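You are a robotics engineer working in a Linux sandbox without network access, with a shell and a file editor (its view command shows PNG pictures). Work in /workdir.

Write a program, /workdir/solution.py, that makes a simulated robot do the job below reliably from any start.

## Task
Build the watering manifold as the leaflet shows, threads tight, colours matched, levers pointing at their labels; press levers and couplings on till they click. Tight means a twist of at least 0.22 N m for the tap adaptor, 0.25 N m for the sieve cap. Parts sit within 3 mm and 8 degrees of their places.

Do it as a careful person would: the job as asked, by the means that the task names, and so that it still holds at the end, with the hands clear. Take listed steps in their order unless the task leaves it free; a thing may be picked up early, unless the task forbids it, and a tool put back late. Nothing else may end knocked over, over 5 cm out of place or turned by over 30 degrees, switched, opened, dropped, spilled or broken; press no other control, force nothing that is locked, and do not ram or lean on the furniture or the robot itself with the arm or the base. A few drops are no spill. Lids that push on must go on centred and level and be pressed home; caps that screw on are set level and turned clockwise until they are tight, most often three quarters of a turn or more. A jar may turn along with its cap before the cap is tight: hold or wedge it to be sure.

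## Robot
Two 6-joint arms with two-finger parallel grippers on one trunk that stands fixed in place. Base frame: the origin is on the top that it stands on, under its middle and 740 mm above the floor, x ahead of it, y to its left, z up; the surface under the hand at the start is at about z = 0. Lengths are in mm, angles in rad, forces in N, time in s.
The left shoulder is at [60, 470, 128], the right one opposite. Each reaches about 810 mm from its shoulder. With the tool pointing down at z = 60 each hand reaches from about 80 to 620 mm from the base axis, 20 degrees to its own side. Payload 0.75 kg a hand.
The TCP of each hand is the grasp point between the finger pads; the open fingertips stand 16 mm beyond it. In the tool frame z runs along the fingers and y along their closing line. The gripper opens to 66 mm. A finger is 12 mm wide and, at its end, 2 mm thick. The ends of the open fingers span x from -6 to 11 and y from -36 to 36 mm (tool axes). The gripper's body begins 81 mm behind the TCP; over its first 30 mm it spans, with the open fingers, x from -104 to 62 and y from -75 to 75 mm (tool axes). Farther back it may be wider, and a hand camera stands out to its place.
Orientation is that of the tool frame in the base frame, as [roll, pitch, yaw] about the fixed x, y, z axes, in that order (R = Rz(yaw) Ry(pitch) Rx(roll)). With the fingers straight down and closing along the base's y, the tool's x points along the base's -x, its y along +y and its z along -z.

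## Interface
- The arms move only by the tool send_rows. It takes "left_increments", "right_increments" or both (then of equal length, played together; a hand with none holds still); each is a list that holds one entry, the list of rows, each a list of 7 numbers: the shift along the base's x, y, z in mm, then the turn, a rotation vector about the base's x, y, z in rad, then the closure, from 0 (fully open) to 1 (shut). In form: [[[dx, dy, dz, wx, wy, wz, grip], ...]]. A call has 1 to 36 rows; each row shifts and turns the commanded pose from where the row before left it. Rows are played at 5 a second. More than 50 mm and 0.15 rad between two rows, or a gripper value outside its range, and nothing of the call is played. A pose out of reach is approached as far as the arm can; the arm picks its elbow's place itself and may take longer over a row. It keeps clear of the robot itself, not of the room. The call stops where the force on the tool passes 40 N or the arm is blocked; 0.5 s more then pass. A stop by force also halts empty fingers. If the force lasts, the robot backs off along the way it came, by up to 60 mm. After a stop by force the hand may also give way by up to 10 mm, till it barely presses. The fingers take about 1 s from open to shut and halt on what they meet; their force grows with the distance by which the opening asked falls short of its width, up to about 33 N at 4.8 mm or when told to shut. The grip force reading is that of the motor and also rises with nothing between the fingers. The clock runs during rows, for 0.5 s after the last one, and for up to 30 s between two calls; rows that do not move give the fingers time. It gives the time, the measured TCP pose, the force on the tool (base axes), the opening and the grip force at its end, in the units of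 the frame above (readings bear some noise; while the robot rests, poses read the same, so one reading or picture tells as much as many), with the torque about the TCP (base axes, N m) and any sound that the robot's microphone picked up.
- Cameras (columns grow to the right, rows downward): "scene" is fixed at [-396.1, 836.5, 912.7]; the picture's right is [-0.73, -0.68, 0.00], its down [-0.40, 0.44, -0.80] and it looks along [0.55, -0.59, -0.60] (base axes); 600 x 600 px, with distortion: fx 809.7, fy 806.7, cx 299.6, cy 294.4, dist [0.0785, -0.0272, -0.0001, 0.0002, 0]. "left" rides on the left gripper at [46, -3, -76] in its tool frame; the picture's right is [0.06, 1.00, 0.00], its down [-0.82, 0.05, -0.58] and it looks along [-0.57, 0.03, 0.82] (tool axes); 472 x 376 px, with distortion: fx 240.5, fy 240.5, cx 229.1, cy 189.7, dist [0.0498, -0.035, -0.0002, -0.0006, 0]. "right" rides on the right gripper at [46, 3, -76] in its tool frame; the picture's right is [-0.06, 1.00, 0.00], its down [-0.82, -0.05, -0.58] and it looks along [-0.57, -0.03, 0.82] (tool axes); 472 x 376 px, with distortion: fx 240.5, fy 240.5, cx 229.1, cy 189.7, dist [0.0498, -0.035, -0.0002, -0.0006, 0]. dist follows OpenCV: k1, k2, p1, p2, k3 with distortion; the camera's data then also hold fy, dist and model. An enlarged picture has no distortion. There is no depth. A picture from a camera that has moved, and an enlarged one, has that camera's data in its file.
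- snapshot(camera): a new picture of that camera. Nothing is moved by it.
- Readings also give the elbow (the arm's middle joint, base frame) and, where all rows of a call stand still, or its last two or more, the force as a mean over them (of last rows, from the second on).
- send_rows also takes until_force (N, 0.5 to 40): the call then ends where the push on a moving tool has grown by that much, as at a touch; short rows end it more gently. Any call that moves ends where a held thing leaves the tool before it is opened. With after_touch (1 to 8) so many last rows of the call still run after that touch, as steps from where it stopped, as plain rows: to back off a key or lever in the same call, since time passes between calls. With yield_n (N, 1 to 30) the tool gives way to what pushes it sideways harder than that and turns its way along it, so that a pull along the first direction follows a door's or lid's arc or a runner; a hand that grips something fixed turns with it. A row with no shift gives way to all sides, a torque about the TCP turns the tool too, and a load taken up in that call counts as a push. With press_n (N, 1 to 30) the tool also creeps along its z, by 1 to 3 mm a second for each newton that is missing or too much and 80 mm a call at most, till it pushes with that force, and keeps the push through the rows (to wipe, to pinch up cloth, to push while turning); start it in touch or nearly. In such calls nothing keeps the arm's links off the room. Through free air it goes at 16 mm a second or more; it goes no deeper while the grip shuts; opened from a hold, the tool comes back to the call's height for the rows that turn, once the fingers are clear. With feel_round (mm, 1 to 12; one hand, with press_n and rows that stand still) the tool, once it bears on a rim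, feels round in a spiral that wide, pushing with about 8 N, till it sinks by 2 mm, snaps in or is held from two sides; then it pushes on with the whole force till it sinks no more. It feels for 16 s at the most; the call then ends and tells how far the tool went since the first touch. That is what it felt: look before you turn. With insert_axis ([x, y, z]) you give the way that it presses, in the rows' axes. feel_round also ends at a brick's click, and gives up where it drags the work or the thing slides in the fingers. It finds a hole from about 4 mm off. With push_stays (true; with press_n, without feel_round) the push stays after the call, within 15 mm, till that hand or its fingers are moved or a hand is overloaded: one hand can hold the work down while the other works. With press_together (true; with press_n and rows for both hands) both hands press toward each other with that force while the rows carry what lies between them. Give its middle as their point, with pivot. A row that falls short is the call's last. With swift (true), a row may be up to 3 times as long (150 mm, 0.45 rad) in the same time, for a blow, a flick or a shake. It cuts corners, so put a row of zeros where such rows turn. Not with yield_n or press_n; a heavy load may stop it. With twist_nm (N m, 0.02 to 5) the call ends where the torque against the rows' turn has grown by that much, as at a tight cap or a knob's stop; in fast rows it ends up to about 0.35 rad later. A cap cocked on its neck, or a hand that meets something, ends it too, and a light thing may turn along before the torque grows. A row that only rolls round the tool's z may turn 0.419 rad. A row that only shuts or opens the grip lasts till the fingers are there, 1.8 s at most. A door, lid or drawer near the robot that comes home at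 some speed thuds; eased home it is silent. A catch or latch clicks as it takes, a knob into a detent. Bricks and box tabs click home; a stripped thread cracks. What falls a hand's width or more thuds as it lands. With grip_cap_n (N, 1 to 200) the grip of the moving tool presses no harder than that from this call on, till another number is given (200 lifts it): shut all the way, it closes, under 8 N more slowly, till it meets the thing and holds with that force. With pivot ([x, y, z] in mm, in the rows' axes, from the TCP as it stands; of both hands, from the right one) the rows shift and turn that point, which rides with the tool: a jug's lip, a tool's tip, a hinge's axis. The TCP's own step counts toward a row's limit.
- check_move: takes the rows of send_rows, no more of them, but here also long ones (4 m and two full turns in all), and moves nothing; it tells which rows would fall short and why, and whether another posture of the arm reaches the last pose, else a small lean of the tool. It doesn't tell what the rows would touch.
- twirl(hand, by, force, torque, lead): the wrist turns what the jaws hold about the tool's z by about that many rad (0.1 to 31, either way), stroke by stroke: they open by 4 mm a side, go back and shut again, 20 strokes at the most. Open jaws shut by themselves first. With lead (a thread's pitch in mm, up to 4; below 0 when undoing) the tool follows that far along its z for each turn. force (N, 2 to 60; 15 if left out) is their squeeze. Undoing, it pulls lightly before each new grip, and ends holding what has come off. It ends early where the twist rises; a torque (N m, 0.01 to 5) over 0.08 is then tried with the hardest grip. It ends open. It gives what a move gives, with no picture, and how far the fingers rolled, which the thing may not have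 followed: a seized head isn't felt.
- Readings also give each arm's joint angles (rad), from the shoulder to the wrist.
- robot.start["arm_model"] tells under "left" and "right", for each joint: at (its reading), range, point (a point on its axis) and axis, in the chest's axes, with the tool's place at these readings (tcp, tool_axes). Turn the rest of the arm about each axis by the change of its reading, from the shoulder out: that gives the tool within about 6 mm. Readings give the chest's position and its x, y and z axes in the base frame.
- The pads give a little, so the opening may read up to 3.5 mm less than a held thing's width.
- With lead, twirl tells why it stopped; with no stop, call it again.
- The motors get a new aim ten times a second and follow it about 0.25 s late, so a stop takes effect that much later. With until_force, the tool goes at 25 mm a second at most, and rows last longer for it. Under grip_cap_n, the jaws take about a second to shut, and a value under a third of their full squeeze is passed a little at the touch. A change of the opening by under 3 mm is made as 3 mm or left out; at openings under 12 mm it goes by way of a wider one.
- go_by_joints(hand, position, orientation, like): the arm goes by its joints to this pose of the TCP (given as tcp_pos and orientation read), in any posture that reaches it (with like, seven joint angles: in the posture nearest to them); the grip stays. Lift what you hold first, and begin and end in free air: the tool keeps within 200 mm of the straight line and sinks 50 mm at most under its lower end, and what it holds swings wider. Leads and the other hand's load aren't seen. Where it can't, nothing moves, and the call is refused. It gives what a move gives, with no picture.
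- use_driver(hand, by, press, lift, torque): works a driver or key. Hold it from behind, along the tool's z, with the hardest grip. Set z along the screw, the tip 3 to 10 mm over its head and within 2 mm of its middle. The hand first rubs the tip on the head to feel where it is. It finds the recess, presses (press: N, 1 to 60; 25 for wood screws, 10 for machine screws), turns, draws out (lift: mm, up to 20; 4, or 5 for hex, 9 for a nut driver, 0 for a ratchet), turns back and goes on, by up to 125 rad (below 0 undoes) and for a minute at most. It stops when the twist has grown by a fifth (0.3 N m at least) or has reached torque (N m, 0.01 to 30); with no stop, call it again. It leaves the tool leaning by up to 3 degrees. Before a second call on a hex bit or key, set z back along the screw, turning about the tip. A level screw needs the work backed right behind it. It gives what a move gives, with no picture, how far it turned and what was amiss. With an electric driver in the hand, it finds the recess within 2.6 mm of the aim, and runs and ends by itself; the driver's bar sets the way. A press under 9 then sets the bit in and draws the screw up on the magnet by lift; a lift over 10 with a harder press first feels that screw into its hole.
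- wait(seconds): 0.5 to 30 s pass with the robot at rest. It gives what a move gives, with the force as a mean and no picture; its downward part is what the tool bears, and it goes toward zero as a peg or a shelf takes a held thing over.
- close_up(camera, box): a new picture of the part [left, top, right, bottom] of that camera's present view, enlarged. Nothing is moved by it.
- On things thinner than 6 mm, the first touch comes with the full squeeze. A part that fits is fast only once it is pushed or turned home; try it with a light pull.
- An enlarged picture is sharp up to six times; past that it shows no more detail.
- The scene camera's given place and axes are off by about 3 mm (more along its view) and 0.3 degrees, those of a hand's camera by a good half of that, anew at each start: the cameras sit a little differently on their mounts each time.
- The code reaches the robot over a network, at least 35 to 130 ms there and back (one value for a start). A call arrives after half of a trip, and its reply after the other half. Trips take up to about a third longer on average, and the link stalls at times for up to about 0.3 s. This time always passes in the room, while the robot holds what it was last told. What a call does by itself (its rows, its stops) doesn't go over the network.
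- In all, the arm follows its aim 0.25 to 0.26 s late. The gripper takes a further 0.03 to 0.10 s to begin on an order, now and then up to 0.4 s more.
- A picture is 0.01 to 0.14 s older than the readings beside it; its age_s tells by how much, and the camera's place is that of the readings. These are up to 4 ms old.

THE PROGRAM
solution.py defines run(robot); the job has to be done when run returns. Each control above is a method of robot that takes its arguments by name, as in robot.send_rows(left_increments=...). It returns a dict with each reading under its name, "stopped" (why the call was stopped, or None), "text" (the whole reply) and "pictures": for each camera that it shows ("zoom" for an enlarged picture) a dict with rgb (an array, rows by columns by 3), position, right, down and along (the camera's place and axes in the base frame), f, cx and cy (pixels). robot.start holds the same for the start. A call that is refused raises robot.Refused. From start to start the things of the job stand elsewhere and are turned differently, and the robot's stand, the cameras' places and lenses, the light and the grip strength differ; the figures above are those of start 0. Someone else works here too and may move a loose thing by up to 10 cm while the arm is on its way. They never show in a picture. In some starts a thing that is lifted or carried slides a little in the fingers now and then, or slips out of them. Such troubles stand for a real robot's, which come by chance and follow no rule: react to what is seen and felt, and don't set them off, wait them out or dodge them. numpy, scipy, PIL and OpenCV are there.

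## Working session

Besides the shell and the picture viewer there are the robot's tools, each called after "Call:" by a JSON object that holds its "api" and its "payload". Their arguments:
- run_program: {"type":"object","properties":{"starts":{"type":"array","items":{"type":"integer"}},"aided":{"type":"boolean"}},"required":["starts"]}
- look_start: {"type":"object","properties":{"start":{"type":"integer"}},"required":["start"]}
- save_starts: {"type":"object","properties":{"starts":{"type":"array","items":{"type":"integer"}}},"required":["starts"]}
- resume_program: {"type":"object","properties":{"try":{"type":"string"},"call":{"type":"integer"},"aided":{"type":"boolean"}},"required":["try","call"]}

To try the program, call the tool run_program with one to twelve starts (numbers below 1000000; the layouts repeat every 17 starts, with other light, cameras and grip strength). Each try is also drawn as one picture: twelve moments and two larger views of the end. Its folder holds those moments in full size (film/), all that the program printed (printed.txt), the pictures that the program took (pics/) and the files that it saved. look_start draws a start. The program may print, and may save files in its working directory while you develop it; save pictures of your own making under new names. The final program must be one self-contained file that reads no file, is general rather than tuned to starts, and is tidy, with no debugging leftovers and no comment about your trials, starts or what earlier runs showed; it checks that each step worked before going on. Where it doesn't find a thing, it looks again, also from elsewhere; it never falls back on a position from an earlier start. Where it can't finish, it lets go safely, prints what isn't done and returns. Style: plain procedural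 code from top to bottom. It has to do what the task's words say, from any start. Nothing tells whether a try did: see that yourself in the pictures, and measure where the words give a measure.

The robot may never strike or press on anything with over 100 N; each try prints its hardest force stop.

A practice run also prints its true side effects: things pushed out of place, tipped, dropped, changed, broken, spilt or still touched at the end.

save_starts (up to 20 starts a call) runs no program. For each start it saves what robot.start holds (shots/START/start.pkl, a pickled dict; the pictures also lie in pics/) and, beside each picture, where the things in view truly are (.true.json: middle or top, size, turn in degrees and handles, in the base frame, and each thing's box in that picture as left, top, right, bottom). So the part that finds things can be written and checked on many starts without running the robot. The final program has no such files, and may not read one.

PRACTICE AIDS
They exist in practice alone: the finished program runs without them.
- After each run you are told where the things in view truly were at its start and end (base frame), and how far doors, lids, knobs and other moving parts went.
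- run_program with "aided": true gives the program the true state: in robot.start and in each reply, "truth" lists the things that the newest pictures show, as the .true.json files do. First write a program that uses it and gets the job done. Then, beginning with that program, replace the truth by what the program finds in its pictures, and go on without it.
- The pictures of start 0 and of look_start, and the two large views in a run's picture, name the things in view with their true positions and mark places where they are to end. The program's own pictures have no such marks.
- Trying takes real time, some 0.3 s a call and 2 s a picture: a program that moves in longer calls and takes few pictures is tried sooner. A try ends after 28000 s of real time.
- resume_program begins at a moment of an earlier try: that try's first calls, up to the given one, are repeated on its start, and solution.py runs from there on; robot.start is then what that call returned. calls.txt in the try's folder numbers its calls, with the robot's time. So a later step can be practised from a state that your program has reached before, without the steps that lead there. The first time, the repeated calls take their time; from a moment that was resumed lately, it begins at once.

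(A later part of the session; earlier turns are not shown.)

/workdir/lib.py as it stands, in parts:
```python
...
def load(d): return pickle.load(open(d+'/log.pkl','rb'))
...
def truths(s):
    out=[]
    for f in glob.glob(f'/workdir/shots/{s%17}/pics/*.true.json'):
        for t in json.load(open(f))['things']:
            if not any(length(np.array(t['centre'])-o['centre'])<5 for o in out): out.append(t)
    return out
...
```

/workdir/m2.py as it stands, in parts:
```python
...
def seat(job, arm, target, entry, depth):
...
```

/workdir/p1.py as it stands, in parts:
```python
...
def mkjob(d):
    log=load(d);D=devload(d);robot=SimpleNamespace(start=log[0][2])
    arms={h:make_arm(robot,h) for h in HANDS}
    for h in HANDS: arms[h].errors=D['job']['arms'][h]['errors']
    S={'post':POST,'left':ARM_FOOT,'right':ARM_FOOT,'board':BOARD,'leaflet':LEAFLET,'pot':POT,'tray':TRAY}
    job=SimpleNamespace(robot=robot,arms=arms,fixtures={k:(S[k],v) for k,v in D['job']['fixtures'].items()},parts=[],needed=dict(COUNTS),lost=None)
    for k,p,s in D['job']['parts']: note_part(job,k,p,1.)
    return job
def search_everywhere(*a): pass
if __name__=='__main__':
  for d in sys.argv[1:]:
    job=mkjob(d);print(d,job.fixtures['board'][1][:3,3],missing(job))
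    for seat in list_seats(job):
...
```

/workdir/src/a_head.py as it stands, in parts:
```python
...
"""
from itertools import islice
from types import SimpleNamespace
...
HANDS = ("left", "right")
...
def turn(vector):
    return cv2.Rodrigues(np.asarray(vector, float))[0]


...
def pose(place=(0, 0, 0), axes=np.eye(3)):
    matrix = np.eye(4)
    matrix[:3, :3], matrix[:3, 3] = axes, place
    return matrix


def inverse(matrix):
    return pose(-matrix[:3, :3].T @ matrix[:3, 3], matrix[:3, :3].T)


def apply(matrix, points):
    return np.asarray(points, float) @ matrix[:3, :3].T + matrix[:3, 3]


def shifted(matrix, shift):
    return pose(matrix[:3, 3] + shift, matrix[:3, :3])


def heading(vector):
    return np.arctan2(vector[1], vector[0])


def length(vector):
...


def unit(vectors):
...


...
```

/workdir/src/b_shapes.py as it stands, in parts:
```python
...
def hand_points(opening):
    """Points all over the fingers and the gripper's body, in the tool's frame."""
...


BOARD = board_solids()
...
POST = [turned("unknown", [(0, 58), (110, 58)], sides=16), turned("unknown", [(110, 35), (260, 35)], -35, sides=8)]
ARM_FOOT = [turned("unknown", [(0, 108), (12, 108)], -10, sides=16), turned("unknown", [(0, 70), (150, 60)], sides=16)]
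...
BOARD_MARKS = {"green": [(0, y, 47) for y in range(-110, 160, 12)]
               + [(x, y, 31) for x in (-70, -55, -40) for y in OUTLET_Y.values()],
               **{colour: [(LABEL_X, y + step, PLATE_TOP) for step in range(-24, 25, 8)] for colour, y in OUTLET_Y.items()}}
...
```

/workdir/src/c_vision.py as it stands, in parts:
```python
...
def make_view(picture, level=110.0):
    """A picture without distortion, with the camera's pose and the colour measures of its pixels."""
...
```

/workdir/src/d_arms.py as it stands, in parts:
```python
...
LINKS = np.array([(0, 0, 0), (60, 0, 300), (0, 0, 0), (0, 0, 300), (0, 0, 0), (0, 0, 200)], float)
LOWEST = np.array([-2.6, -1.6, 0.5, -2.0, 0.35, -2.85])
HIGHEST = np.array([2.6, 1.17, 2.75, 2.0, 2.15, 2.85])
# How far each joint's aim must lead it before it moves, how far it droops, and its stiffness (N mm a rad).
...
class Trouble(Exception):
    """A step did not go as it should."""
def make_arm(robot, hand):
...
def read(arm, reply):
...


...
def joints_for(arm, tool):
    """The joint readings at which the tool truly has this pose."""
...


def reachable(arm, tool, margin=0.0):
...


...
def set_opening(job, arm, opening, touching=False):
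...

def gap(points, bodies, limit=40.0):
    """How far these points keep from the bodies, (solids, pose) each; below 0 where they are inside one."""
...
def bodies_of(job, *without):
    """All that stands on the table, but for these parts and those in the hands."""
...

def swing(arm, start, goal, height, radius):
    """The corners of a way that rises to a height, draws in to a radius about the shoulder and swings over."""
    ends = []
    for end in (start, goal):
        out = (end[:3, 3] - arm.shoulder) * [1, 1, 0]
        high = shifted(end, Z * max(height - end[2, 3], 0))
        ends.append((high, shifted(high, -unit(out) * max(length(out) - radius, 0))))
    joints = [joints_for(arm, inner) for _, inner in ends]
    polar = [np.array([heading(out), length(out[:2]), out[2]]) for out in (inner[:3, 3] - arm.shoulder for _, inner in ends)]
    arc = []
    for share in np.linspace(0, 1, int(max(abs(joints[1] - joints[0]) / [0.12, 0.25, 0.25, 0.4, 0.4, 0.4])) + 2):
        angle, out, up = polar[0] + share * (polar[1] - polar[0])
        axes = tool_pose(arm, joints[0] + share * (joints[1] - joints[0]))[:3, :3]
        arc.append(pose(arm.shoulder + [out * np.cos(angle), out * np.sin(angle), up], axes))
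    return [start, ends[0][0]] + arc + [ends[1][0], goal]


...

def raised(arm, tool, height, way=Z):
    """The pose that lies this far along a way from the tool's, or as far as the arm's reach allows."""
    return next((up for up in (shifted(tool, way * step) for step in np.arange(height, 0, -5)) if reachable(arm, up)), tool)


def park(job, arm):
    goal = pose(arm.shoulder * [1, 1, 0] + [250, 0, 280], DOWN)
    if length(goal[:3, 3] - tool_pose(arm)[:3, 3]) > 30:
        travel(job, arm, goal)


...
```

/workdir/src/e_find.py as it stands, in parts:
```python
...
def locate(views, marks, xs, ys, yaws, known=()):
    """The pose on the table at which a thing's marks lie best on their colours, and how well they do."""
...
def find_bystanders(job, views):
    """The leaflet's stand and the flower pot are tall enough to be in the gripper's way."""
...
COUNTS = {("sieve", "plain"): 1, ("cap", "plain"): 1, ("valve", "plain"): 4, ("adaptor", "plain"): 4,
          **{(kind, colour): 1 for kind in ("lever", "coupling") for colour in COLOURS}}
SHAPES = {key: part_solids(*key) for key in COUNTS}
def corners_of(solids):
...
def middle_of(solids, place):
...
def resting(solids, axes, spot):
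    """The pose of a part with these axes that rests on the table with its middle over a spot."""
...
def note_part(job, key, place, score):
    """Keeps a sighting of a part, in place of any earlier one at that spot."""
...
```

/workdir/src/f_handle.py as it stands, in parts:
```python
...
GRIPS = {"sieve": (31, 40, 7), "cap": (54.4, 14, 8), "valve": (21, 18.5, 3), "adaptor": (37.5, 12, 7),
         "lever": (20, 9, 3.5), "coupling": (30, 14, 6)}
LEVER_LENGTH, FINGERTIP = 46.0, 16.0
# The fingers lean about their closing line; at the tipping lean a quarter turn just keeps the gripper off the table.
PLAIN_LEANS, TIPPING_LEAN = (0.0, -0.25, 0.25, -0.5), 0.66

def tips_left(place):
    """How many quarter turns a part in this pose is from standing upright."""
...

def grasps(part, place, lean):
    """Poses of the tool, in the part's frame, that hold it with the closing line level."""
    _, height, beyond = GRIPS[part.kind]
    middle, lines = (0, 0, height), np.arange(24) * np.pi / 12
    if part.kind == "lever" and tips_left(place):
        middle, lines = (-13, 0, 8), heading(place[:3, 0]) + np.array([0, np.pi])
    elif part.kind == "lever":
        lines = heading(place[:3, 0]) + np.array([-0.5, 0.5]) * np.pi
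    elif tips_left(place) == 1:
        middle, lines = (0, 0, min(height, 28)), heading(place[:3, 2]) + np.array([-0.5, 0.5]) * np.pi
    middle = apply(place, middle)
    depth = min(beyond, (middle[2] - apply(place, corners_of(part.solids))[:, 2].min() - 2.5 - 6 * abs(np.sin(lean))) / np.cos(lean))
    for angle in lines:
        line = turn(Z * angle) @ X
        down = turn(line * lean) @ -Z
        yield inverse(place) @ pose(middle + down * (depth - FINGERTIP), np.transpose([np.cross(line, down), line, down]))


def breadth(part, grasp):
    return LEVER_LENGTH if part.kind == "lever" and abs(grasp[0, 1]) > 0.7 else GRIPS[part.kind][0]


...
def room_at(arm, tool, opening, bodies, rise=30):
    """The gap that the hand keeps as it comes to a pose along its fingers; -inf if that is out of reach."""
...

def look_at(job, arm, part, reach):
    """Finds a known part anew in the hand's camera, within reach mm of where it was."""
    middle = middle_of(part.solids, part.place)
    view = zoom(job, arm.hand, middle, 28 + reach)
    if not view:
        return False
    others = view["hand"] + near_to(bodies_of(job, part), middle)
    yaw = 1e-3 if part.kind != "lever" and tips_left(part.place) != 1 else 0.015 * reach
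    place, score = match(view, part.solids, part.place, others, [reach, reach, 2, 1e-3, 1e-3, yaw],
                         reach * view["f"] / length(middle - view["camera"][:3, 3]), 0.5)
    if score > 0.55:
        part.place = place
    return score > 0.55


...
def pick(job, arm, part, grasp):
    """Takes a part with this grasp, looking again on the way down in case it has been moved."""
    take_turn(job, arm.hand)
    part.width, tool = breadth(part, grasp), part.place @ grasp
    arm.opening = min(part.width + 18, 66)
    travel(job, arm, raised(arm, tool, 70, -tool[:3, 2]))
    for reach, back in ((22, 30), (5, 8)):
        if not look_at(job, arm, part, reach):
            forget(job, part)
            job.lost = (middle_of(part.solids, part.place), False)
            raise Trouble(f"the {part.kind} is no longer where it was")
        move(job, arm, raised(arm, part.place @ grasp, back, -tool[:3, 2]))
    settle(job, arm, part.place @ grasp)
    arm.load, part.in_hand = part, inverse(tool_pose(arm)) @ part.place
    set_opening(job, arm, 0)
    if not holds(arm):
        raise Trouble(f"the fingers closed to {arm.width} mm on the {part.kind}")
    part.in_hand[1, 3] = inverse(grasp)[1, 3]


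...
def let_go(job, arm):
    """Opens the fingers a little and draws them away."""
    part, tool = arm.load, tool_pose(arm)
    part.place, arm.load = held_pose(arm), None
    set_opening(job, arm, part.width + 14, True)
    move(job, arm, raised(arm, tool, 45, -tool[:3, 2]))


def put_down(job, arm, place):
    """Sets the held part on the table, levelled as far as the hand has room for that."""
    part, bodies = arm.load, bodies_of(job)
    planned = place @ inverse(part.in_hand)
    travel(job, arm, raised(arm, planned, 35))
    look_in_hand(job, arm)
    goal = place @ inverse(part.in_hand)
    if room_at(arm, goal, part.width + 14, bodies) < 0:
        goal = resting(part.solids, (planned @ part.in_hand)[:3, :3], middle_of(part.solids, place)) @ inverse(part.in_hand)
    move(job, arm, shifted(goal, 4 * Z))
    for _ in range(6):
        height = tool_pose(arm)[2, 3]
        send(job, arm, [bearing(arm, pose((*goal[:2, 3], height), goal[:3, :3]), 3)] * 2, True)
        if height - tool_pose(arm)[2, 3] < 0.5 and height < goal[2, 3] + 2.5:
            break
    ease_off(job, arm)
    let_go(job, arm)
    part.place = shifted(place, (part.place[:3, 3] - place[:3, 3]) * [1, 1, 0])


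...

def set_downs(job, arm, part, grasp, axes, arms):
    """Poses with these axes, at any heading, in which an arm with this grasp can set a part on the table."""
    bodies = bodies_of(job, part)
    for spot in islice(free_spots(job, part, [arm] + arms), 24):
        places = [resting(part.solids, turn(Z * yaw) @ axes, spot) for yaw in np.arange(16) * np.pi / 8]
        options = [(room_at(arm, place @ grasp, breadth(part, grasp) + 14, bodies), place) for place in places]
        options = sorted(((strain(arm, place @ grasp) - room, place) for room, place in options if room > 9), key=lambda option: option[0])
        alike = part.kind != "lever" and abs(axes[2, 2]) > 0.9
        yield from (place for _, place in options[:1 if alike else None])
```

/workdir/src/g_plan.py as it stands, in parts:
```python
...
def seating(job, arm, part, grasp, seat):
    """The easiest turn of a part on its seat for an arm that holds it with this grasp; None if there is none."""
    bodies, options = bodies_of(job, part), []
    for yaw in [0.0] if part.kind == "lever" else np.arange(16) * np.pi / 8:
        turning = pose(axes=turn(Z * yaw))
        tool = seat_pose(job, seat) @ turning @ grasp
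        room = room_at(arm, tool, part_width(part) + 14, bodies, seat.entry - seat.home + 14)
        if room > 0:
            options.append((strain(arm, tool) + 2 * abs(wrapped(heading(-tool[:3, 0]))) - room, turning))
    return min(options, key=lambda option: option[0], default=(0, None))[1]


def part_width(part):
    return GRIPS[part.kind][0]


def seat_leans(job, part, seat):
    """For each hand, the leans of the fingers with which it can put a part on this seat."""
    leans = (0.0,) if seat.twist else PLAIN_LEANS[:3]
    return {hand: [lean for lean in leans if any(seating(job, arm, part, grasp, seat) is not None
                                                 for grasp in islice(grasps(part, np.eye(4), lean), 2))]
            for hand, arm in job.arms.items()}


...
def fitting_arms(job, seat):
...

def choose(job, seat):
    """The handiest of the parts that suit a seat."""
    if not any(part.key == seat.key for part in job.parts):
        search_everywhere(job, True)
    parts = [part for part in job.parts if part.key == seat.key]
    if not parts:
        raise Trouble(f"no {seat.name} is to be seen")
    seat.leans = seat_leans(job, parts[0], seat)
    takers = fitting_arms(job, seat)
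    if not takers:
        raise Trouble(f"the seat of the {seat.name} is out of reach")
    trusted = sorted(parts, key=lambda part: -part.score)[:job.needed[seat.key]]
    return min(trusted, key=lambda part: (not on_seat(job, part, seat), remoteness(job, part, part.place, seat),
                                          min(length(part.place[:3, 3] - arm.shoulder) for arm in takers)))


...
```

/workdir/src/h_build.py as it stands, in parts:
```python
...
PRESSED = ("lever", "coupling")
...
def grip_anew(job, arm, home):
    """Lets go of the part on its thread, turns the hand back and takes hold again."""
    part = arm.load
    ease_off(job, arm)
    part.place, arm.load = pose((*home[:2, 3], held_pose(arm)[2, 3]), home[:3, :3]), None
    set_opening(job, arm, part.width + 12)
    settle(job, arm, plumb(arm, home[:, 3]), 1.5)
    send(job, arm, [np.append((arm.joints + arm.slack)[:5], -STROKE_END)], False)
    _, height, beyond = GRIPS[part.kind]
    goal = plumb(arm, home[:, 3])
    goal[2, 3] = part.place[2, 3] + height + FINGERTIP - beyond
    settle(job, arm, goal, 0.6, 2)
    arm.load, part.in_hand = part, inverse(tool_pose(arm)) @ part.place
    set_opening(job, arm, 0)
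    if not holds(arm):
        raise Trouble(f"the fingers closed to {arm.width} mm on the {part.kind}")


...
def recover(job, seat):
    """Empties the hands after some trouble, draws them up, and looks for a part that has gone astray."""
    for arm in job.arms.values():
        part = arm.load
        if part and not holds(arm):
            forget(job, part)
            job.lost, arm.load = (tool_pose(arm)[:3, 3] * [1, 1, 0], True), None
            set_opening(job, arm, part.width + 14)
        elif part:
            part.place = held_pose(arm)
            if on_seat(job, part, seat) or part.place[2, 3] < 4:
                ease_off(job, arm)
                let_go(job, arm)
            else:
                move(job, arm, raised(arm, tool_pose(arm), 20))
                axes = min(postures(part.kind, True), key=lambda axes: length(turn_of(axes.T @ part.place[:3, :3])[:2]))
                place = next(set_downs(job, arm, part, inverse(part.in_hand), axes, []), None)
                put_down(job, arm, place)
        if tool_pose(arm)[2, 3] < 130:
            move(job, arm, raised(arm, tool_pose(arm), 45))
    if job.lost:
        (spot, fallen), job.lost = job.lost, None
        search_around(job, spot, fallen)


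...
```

```bash
cd /workdir; export OMP_NUM_THREADS=1 OPENBLAS_NUM_THREADS=1; python3 - <<'E'
s=open('p1.py').read()
s=s.replace("def search_everywhere(*a): pass",'''import lib
lib.search_everywhere=lambda *a:None
def fake(s):
    st=pickle.load(open(f'shots/{s}/start.pkl','rb'));robot=SimpleNamespace(start=st)
    arms={h:make_arm(robot,h) for h in HANDS}
    fixtures = {"post": (POST, pose()), **{hand: (ARM_FOOT, pose(arm.shoulder * [1, 1, 0])) for hand, arm in arms.items()}}
    job=SimpleNamespace(robot=robot,arms=arms,fixtures=fixtures,parts=[],needed=dict(COUNTS),lost=None)
    v=make_view(st['pictures']['scene']);v['hand']=[]
    pl,sc=locate([v],BOARD_MARKS,np.arange(290,380,3),np.arange(-160,100,3),[0.]);fixtures['board']=(BOARD,pl)
    find_bystanders(job,[v])
    for t in truths(s):
        w=t['name'].split();kind=w[-1];key=(kind,w[0] if kind in PRESSED else 'plain')
        if key not in COUNTS: continue
        ax=turn(Z*np.radians(t['yaw']))
        if kind=='coupling': ax=ax@turn(Y*np.pi/2)
        if kind=='lever': ax=ax@turn(Z*np.pi/2)
        note_part(job,key,resting(SHAPES[key],ax,np.array(t['centre'])),1.)
    return job''')
s=s.replace("job=mkjob(d);","job=fake(int(d)) if d.isdigit() else mkjob(d);")
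open('p1.py','w').write(s)
E
timeout 550 python3 p1.py 0 4 | sed "s/ of the//; s/ outlet//; s/0.0, -0.25, 0.25/all/g"
```

```text
0 [356. -85.   0.] [('cap', 'plain'), ('lever', 'orange')]
sieve [377. 409.] {'l': [all], 'r': []} direct left 0.2s
cap no cap is to be seen
valve red [ 208. -115.] {'l': [all], 'r': [all]} direct right 0.4s
valve yellow [193.  93.] {'l': [-0.25, 0.25], 'r': [all]} direct right 0.3s
valve blue [432.  36.] {'l': [], 'r': [all]} direct right 0.1s
valve orange [432. 262.] {'l': [], 'r': [all]} left [150.   0.] 0 direct right 0.4s
adaptor red [210. -54.] {'l': [0.0], 'r': [0.0]} direct right 0.3s
adaptor yellow [430. 190.] {'l': [], 'r': [0.0]} left [150.   0.] 0 direct right 0.3s
adaptor blue [196. 397.] {'l': [], 'r': [0.0]} left [125.   0.] 0 direct right 0.3s
adaptor orange [597. 255.] {'l': [], 'r': [0.0]} left [150.   0.] 0 direct right 0.3s
lever red [ 468. -351.] {'l': [all], 'r': [all]} direct right 0.0s
lever yellow [ 403. -301.] {'l': [all], 'r': [all]} direct right 0.0s
lever blue [ 431. -485.] {'l': [], 'r': [all]} direct right 0.0s
lever orange no lever of the orange outlet is to be seen
coupling red [ 449. -101.] {'l': [all], 'r': [-0.25, 0.25]} right [144.  24.] 1 right [125.   0.] 0 direct left 1.1s
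coupling yellow [ 292. -472.] {'l': [-0.25, 0.25], 'r': [all]} right [125.  -0.] 0 direct right 0.4s
coupling blue [ 460. -232.] {'l': [], 'r': [all]} right [ 400. -275.] 0 direct right 0.3s
coupling orange [ 469. -174.] {'l': [], 'r': [all]} right [ 392. -251.] 1 right [ 400. -275.] 0 direct right 0.6s
4 [ 308. -136.    0.] [('cap', 'plain'), ('lever', 'orange')]
sieve [377. 147.] {'l': [all], 'r': [-0.25, 0.25]} direct left 0.2s
cap no cap is to be seen
valve red [141. 261.] {'l': [all], 'r': [all]} direct left 0.3s
valve yellow [261. 228.] {'l': [], 'r': [all]} left [150.   0.] 0 direct right 0.5s
valve blue [263. 325.] {'l': [], 'r': [all]} left [150.   0.] 0 direct right 0.5s
valve orange [443. 398.] {'l': [], 'r': [all]} left [150.   0.] 0 direct right 0.4s
adaptor red [130. 195.] {'l': [0.0], 'r': [0.0]} direct left 0.3s
adaptor yellow [478. 159.] {'l': [], 'r': [0.0]} left [125.   0.] 0 direct right 0.4s
adaptor blue [339. 278.] {'l': [], 'r': [0.0]} left [150.   0.] 0 direct right 0.3s
adaptor orange [178. 369.] {'l': [], 'r': [0.0]} left [125.   0.] 0 direct right 0.3s
lever red [ 273. -443.] {'l': [all], 'r': [all]} direct right 0.0s
lever yellow [ 246. -362.] {'l': [], 'r': [all]} direct right 0.0s
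lever blue no way is clear to take the lever
lever orange no lever of the orange outlet is to be seen
coupling red no way is clear to take the coupling
coupling yellow [  60. -255.] {'l': [], 'r': [all]} right [ 100. -100.] 0 direct right 0.4s
coupling blue [ 312. -307.] {'l': [], 'r': [all]} right [ 100. -100.] 0 direct right 0.5s
coupling orange [157. -90.] {'l': [], 'r': [all]} left [144. -74.] 1 left [125.   0.] 0 direct right 1.3s
```

```bash
cd /workdir; export OMP_NUM_THREADS=1 OPENBLAS_NUM_THREADS=1; (timeout 550 python3 p1.py 0 1 2 3 4 5 6 7 8 > /tmp/a.txt & timeout 550 python3 p1.py 9 10 11 12 13 14 15 16 > /tmp/b.txt; wait); cat /tmp/a.txt /tmp/b.txt | grep -E "^[0-9]|clear|reach|Error" | cut -c1-60 | paste -sd' ' | sed 's/ \([0-9]* \[\)/\n\1/g' | cut -c1-200; python3 - <<'E'
from p1 import *
for s in range(17):
    job=fake(s)
    for p in job.parts:
        b=bodies_of(job,p)
        r=max(room_at(a,p.place@g,breadth(p,g)+18,b) for a in job.arms.values() for g in grasps(p,p.place,0))
        if r<6:
            fx={k:round(max(room_at(a,p.place@g,breadth(p,g)+18,[f]) for a in job.arms.values() for g in grasps(p,p.place,0)),1) for k,f in job.fixtures.items()}
            print(s,p.key,middle_of(p.solids,p.place).round(),round(r,1),{k:v for k,v in fx.items() if v<6} if max(fx.values())>0 else 'reach', job.fixtures.get('leaflet',(0,np.eye(4)))[1][:2,3])
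E
```

```text
0 [356. -85.   0.] [('cap', 'plain'), ('lever', 'orange')]
1 [356. -91.   0.] [('cap', 'plain'), ('lever', 'orange')]
2 [ 302. -160.    0.] [('cap', 'plain'), ('lever', 'orange') lever of the yellow outlet no way is clear to take the lever lever of the blue outlet no way is clear to take the lever coupling of the yel
3 [ 311. -133.    0.] [('cap', 'plain'), ('lever', 'blue')]
4 [ 308. -136.    0.] [('cap', 'plain'), ('lever', 'orange') lever of the blue outlet no way is clear to take the lever coupling of the red outlet no way is clear to take the coupl
5 [359.   8.   0.] [('sieve', 'plain'), ('cap', 'plain')]
6 [353.  56.   0.] [('cap', 'plain'), ('coupling', 'red')] lever of the yellow outlet no way is clear to take the lever
7 [314.  59.   0.] [('cap', 'plain'), ('lever', 'orange')]
8 [356.   8.   0.] [('cap', 'plain'), ('coupling', 'red')]
9 [362. -97.   0.] [('cap', 'plain'), ('lever', 'orange')]
10 [362. -37.   0.] [('cap', 'plain'), ('coupling', 'blue')]
11 [356.   5.   0.] [('cap', 'plain'), ('lever', 'orange')] coupling of the orange outlet no way is clear to take the co
12 [359.   5.   0.] [('cap', 'plain'), ('lever', 'red')]
13 [365.   2.   0.] [('cap', 'plain'), ('lever', 'orange')] coupling of the blue outlet no way is clear to take the coup
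14 [356.  98.   0.] [('cap', 'plain'), ('lever', 'orange')] coupling of the blue outlet no way is clear to take the coup
15 [308.  11.   0.] [('cap', 'plain'), ('adaptor', 'plain')]
16 [305. -25.   0.] [('cap', 'plain'), ('lever', 'orange')]
0 ('coupling', 'yellow') [ 279. -493.   15.] 0.4 {'tray': np.float64(0.4)} [0. 0.]
0 ('lever', 'blue') [ 436. -497.    8.] -2.7 {'tray': np.float64(-2.7)} [0. 0.]
0 ('adaptor', 'plain') [196. 397.  22.] -inf reach [0. 0.]
1 ('adaptor', 'plain') [170. 374.  22.] -inf reach [526. -31.]
2 ('lever', 'red') [ 214. -464.    8.] -inf reach [ 440. -150.]
2 ('coupling', 'yellow') [ 374. -642.   15.] -15.9 {'tray': np.float64(-15.9)} [ 440. -150.]
2 ('lever', 'yellow') [  24. -327.    8.] -inf reach [ 440. -150.]
2 ('lever', 'blue') [ 252. -642.    8.] -16.7 {'tray': np.float64(-16.7)} [ 440. -150.]
3 ('valve', 'plain') [105.  40.  12.] 2.5 {'post': np.float64(2.5)} [ 473. -163.]
3 ('adaptor', 'plain') [ 68. 311.  22.] -inf reach [ 473. -163.]
3 ('adaptor', 'plain') [ 36. 105.  22.] -8.0 {'post': np.float64(-8.0)} [ 473. -163.]
4 ('adaptor', 'plain') [178. 369.  22.] -inf reach [398. -96.]
4 ('coupling', 'red') [ 384. -397.   15.] -4.3 {'leaflet': np.float64(-4.3)} [398. -96.]
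4 ('lever', 'blue') [ 315. -552.    8.] -12.1 {'tray': np.float64(-12.1)} [398. -96.]
4 ('adaptor', 'plain') [478. 159.  22.] -10.5 {'leaflet': np.float64(-10.5)} [398. -96.]
5 ('lever', 'blue') [ 204. -430.    8.] -inf reach [537.  28.]
6 ('lever', 'red') [115. -82.   8.] -0.4 {'post': np.float64(-0.4)} [499.  96.]
6 ('lever', 'yellow') [212. -79.   8.] 0.2 {'board': np.float64(0.2)} [499.  96.]
6 ('adaptor', 'plain') [198. 443.  22.] -inf reach [499.  96.]
7 ('valve', 'plain') [145. 362.  12.] -inf reach [452.  59.]
7 ('coupling', 'blue') [118.  61.  15.] -3.9 {'post': np.float64(-3.9)} [452.  59.]
8 ('lever', 'yellow') [  98. -128.    8.] 3.9 {'post': np.float64(3.9)} [494.  88.]
8 ('coupling', 'blue') [125.  46.  15.] -0.1 {'post': np.float64(-0.1)} [494.  88.]
9 ('coupling', 'blue') [215. -23.  15.] 0.9 {'board': np.float64(0.9)} [516. -67.]
11 ('valve', 'plain') [627. 317.  12.] -inf reach [526.  65.]
11 ('coupling', 'red') [140. -51.  15.] -3.9 {'post': np.float64(-3.9)} [526.  65.]
11 ('coupling', 'blue') [453. -16.  15.] -inf reach [526.  65.]
11 ('coupling', 'orange') [ 568. -209.   15.] -9.5 {'leaflet': np.float64(-9.5)} [526.  65.]
13 ('coupling', 'blue') [445.  36.  15.] -inf reach [511. -68.]
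14 ('coupling', 'blue') [460.  14.  15.] -inf reach [518. 178.]
15 ('valve', 'plain') [198. 500.  12.] -inf reach [478.  41.]
15 ('valve', 'plain') [42. 77. 12.] 2.5 {'post': np.float64(2.5)} [478.  41.]
15 ('adaptor', 'plain') [186. 406.  22.] -inf reach [478.  41.]
16 ('valve', 'plain') [ 84. 333.  12.] -inf reach [483.  65.]
16 ('adaptor', 'plain') [199. 486.  22.] -inf reach [483.  65.]
```

```bash
cd /workdir; python3 - <<'E'
import pickle
st=pickle.load(open('shots/0/start.pkl','rb'));m=st['arm_model']['left'];print(m['range'])
E
cat kin_dev.txt | head -20
```

```text
[[-3.05433, 3.05433], [-1.81514, 1.22173], [0.0, 0.0], [0.03491, 3.10669], [-3.05433, 3.05433], [-1.8326, 2.19911], [-3.05433, 3.05433]]
def chain(m,st):
    k=[0,1,3,4,5,6];C=pose(st['chest position'],np.array(st['chest axes']).T)
    return dict(at=np.array(m['at'])[k],point=apply(C,np.array(m['point'])[k]),axis=unit(np.array(m['axis'])[k]@C[:3,:3].T),tool=C@pose(m['tcp'],Ro.from_matrix(np.array(m['tool_axes']).T).as_matrix()))
def fk(c,q):
    T=np.eye(4)
    for j in range(6):
        R=turn(c['axis'][j]*(q[j]-c['at'][j]));T=T@pose(c['point'][j]-R@c['point'][j],R)
    return T@c['tool']
def ik(c,T,q):
    def f(q):
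        A=fk(c,q);return np.r_[A[:3,3]-T[:3,3],200*turn_of(A[:3,:3]@T[:3,:3].T)]
    return least_squares(f,q).x
def rd(r,h): return pose(r[h+'_tcp_pos'],Ro.from_euler('xyz',r[h+'_orientation']).as_matrix())
def jq(r,h): return np.array(r[h+'_joint angles'])[[0,1,3,4,5,6]]
```

```bash
cd /workdir; export OMP_NUM_THREADS=1 OPENBLAS_NUM_THREADS=1; python3 - <<'E'
s=open('src/f_handle.py').read()
a=s.index('def grasps(');b=s.index('def look_at(')
s=s[:a]+'''def grasps(part, place, leans):
    """Poses of the tool, in the part's frame, that hold it. A lying round part may also be taken from its side."""
    _, height, beyond = GRIPS[part.kind]
    holds, rolls = [((0, 0, height), angle) for angle in np.arange(24) * np.pi / 12], (0.0,)
    if part.kind == "lever":
        holds = [((0, 0, height) if quarter % 2 else (-13, 0, 8), heading(place[:3, 0]) + quarter * np.pi / 2)
                 for quarter in range(0, 4, 2 if tips_left(place) else 1)]
    elif tips_left(place) == 1:
        holds = [((0, 0, min(height, 28)), heading(place[:3, 2]) + side * np.pi / 2) for side in (-1, 1)]
        rolls = (0.0, -0.3, 0.3)
    floor = apply(place, corners_of(part.solids))[:, 2].min()
    for (middle, angle), lean, roll in product(holds, leans, rolls):
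        middle, line = apply(place, middle), turn(Z * angle) @ X
        down = turn(line * lean) @ -Z
        axes = turn(place[:3, 2] * roll) @ np.transpose([np.cross(line, down), line, down])
        drop = 6 * abs(axes[2, 0]) + (GRIPS[part.kind][0] + PLAY) / 2 * abs(axes[2, 1])
        depth = min(beyond, (middle[2] - floor - 3 - drop) / -axes[2, 2])
        yield inverse(place) @ pose(middle + axes[:, 2] * (depth - FINGERTIP), axes)


def breadth(part, grasp):
    return LEVER_LENGTH if part.kind == "lever" and abs(grasp[0, 1]) > 0.7 else GRIPS[part.kind][0]


def backed(tool, distance):
    return shifted(tool, -distance * tool[:3, 2])


def room_at(arm, tool, width, bodies, rise=15):
    """The gap that the hand keeps as it comes to a grasp along its fingers; -inf if that is out of reach."""
    if not all(reachable(arm, near, 0.03) for near in (tool, backed(tool, 30), shifted(tool, rise * Z))):
        return -np.inf
    points = hand_points(min(width + PLAY, 66))
    if apply(tool, points[points[:, 2] < -70])[:, 2].min() < 6:
        return -np.inf
    return gap(np.vstack([apply(tool, points), apply(backed(tool, 45), points)]), bodies, 15)


def strain(arm, tool):
    """How awkward a pose is for the arm, in mm of room that it is worth."""
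    joints = joints_for(arm, tool)
    tight = np.maximum(0.4 - np.minimum(joints - LOWEST, HIGHEST - joints), 0).sum()
    return 25 * tight + 20 * np.arccos(min(-tool[2, 2], 1)) + abs(joints[5] - joints[0])


def clear_grasps(job, part, place, leans):
    """The arms and grasps that have room to take a part from a place, the easiest first. leans holds each hand's."""
    bodies, options = bodies_of(job, part), []
    for hand in leans:
        arm = job.arms[hand]
        for grasp in grasps(part, place, leans[hand]):
            room = room_at(arm, place @ grasp, breadth(part, grasp), bodies)
            if room > 0:
                options.append((strain(arm, place @ grasp) - room - 3 * min(room, 5), arm, grasp))
    return [option[1:] for option in sorted(options, key=lambda option: option[0])]


'''+s[b:]
s=s.replace("holds, rolls = [","sites, rolls = [").replace("        holds = [","        sites = [").replace("product(holds,","product(sites,")
s=s.replace("LEVER_LENGTH, FINGERTIP = 46.0, 16.0","LEVER_LENGTH, FINGERTIP = 46.0, 16.0\n# How much wider than the part the fingers open.\nPLAY = 12.0")
s=s.replace("(0.0, -0.25, 0.25, -0.5)","(0.0, -0.25, 0.25, -0.5, 0.5)")
s=s.replace("min(part.width + 18, 66)","min(part.width + PLAY, 66)").replace("set_opening(job, arm, part.width + 14, True)","set_opening(job, arm, part.width + PLAY, True)")
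s=s.replace("room_at(arm, goal, part.width + 14, bodies)","room_at(arm, goal, part.width, bodies)").replace("breadth(part, grasp) + 14","breadth(part, grasp)")
open('src/f_handle.py','w').write(s)
s=open('src/g_plan.py').read()
s=s.replace("part_width(part) + 14","GRIPS[part.kind][0]").replace('''def part_width(part):
    return GRIPS[part.kind][0]


''','')
a=s.index('def seat_leans(');b=s.index('def choose(')
s=s[:a]+'''def can_fit(job, arm, part, grasp, seat):
    return breadth(part, grasp) == GRIPS[part.kind][0] and seating(job, arm, part, grasp, seat) is not None


def seat_leans(job, part, seat):
    """The hands that can put a part on this seat, each with the leans of the fingers at which it can."""
    leans = {hand: [lean for lean in PLAIN_LEANS[:1 if seat.twist else 3]
                    if any(can_fit(job, arm, part, grasp, seat) for grasp in islice(grasps(part, np.eye(4), [lean]), 4))]
             for hand, arm in job.arms.items()}
    return {hand: leans[hand] for hand in HANDS if leans[hand]}


def direct_way(job, part, place, seat):
    """An arm and a grasp that take a part from a place straight to its seat, or None."""
    ways = clear_grasps(job, part, place, seat.leans) if tips_left(place) == 0 else []
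    return next(((arm, grasp) for arm, grasp in ways if can_fit(job, arm, part, grasp, seat)), None)


def tippings(job, part, place, hands):
    """Arms and grasps that can turn a part a quarter toward upright, with the axes that it then has."""
    ways = [(arm, grasp, turn(unit((place @ grasp)[:3, 1] * [1, 1, 0]) * -np.pi / 2) @ place[:3, :3])
            for arm, grasp in clear_grasps(job, part, place, dict.fromkeys(hands, [TIPPING_LEAN]))]
    return [way for way in ways if tips_left(way[2]) < tips_left(place) and abs((place @ way[1])[2, 1]) < 0.1]


def remoteness(job, part, place, seat):
    """A rank for how much handling a part at this place still needs."""
    tips = tips_left(place)
    if tips == 0:
        return 0 if direct_way(job, part, place, seat) else 1
    return 3 * tips + (-1 if tippings(job, part, place, seat.leans) else 0 if tippings(job, part, place, HANDS) else 1)


def plan_move(job, part, seat):
    """An arm, a grasp and a place on the table that leave a part as near as may be to a direct way."""
    moves = [way for hand in HANDS for way in tippings(job, part, part.place, [hand])[:1]]
    for hand in HANDS:
        moves += [(*way, part.place[:3, :3]) for way in clear_grasps(job, part, part.place, {hand: PLAIN_LEANS})[:3]]
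    best, rank = None, remoteness(job, part, part.place, seat)
    for (arm, grasp, axes), taker in product(moves, list(seat.leans) + [None]):
        for place in set_downs(job, arm, part, grasp, axes, job.arms.get(taker, arm)):
            if rank <= max(3 * tips_left(axes) - 1, 0):
                break
            new_rank = remoteness(job, part, place, seat)
            if new_rank < rank:
                best, rank = (arm, grasp, place), new_rank
    if best is None:
        raise Trouble(f"no way is clear to take the {part.kind}")
    return best


'''+s[b:]
s=s.replace('''    takers = fitting_arms(job, seat)
    if not takers:''','''    if not seat.leans:''').replace("min(length(part.place[:3, 3] - arm.shoulder) for arm in takers)","min(length(part.place[:3, 3] - job.arms[hand].shoulder) for hand in seat.leans)")
s=s.replace(" and abs((place @ way[1])[2, 1]) < 0.1]","]")
open('src/g_plan.py','w').write(s)
s=open('src/f_handle.py').read()
s=s.replace("def set_downs(job, arm, part, grasp, axes, arms):","def set_downs(job, arm, part, grasp, axes, taker):").replace("[arm] + arms), 24)","[arm, taker]), 24)")
open('src/f_handle.py','w').write(s)
s=open('src/h_build.py').read()
s=s.replace("part.width + 12","part.width + PLAY").replace("part.width + 14","part.width + PLAY").replace("axes, []), None)","axes, arm), None)")
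open('src/h_build.py','w').write(s)
s=open('src/d_arms.py').read()
s=s.replace("[-2.6, -1.6, 0.5,","[-2.6, -1.6, 0.4,").replace("1.17, 2.75,","1.17, 2.85,")
s=s.replace('''        high = shifted(end, Z * max(height - end[2, 3], 0))
        ends.append((high, shifted(high, -unit(out) * max(length(out) - radius, 0))))
''','''        rise = max(height - end[2, 3], 0)
        ends.append((raised(arm, end, rise), shifted(end, rise * Z - unit(out) * max(length(out) - radius, 0))))
''')
a=s.index('def raised(');b=s.index('def park(');r=s[a:b];s=s[:a]+s[b:];s=s.replace('def swing(',r+'def swing(')
open('src/d_arms.py','w').write(s)
E
sed -i 's/import islice/import islice, product/' src/a_head.py; ./mk.sh
(timeout 550 python3 p1.py 0 1 2 3 4 5 6 7 8 > /tmp/a.txt & timeout 550 python3 p1.py 9 10 11 12 13 14 15 16 > /tmp/b.txt; wait); cat /tmp/a.txt /tmp/b.txt | grep -E "^[0-9]|clear|reach|Error| [0-9][0-9]\.[0-9]s" | cut -c1-100 | sed 's/\[(.*//' | paste -sd' ' | sed 's/ \([0-9]* \[\)/\n\1/g' | cut -c1-300
```

```text
0 [356. -85.   0.] 
1 [356. -91.   0.] 
2 [ 302. -160.    0.]  lever of the blue outlet no way is clear to take the lever coupling of the yellow outlet no way is clear to take the coupling
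3 [ 311. -133.    0.] 
4 [ 308. -136.    0.] 
5 [359.   8.   0.] 
6 [353.  56.   0.] 
7 [314.  59.   0.] 
8 [356.   8.   0.] 
9 [362. -97.   0.] 
10 [362. -37.   0.] 
11 [356.   5.   0.] 
12 [359.   5.   0.] 
13 [365.   2.   0.] 
14 [356.  98.   0.] 
15 [308.  11.   0.] 
16 [305. -25.   0.] 
```

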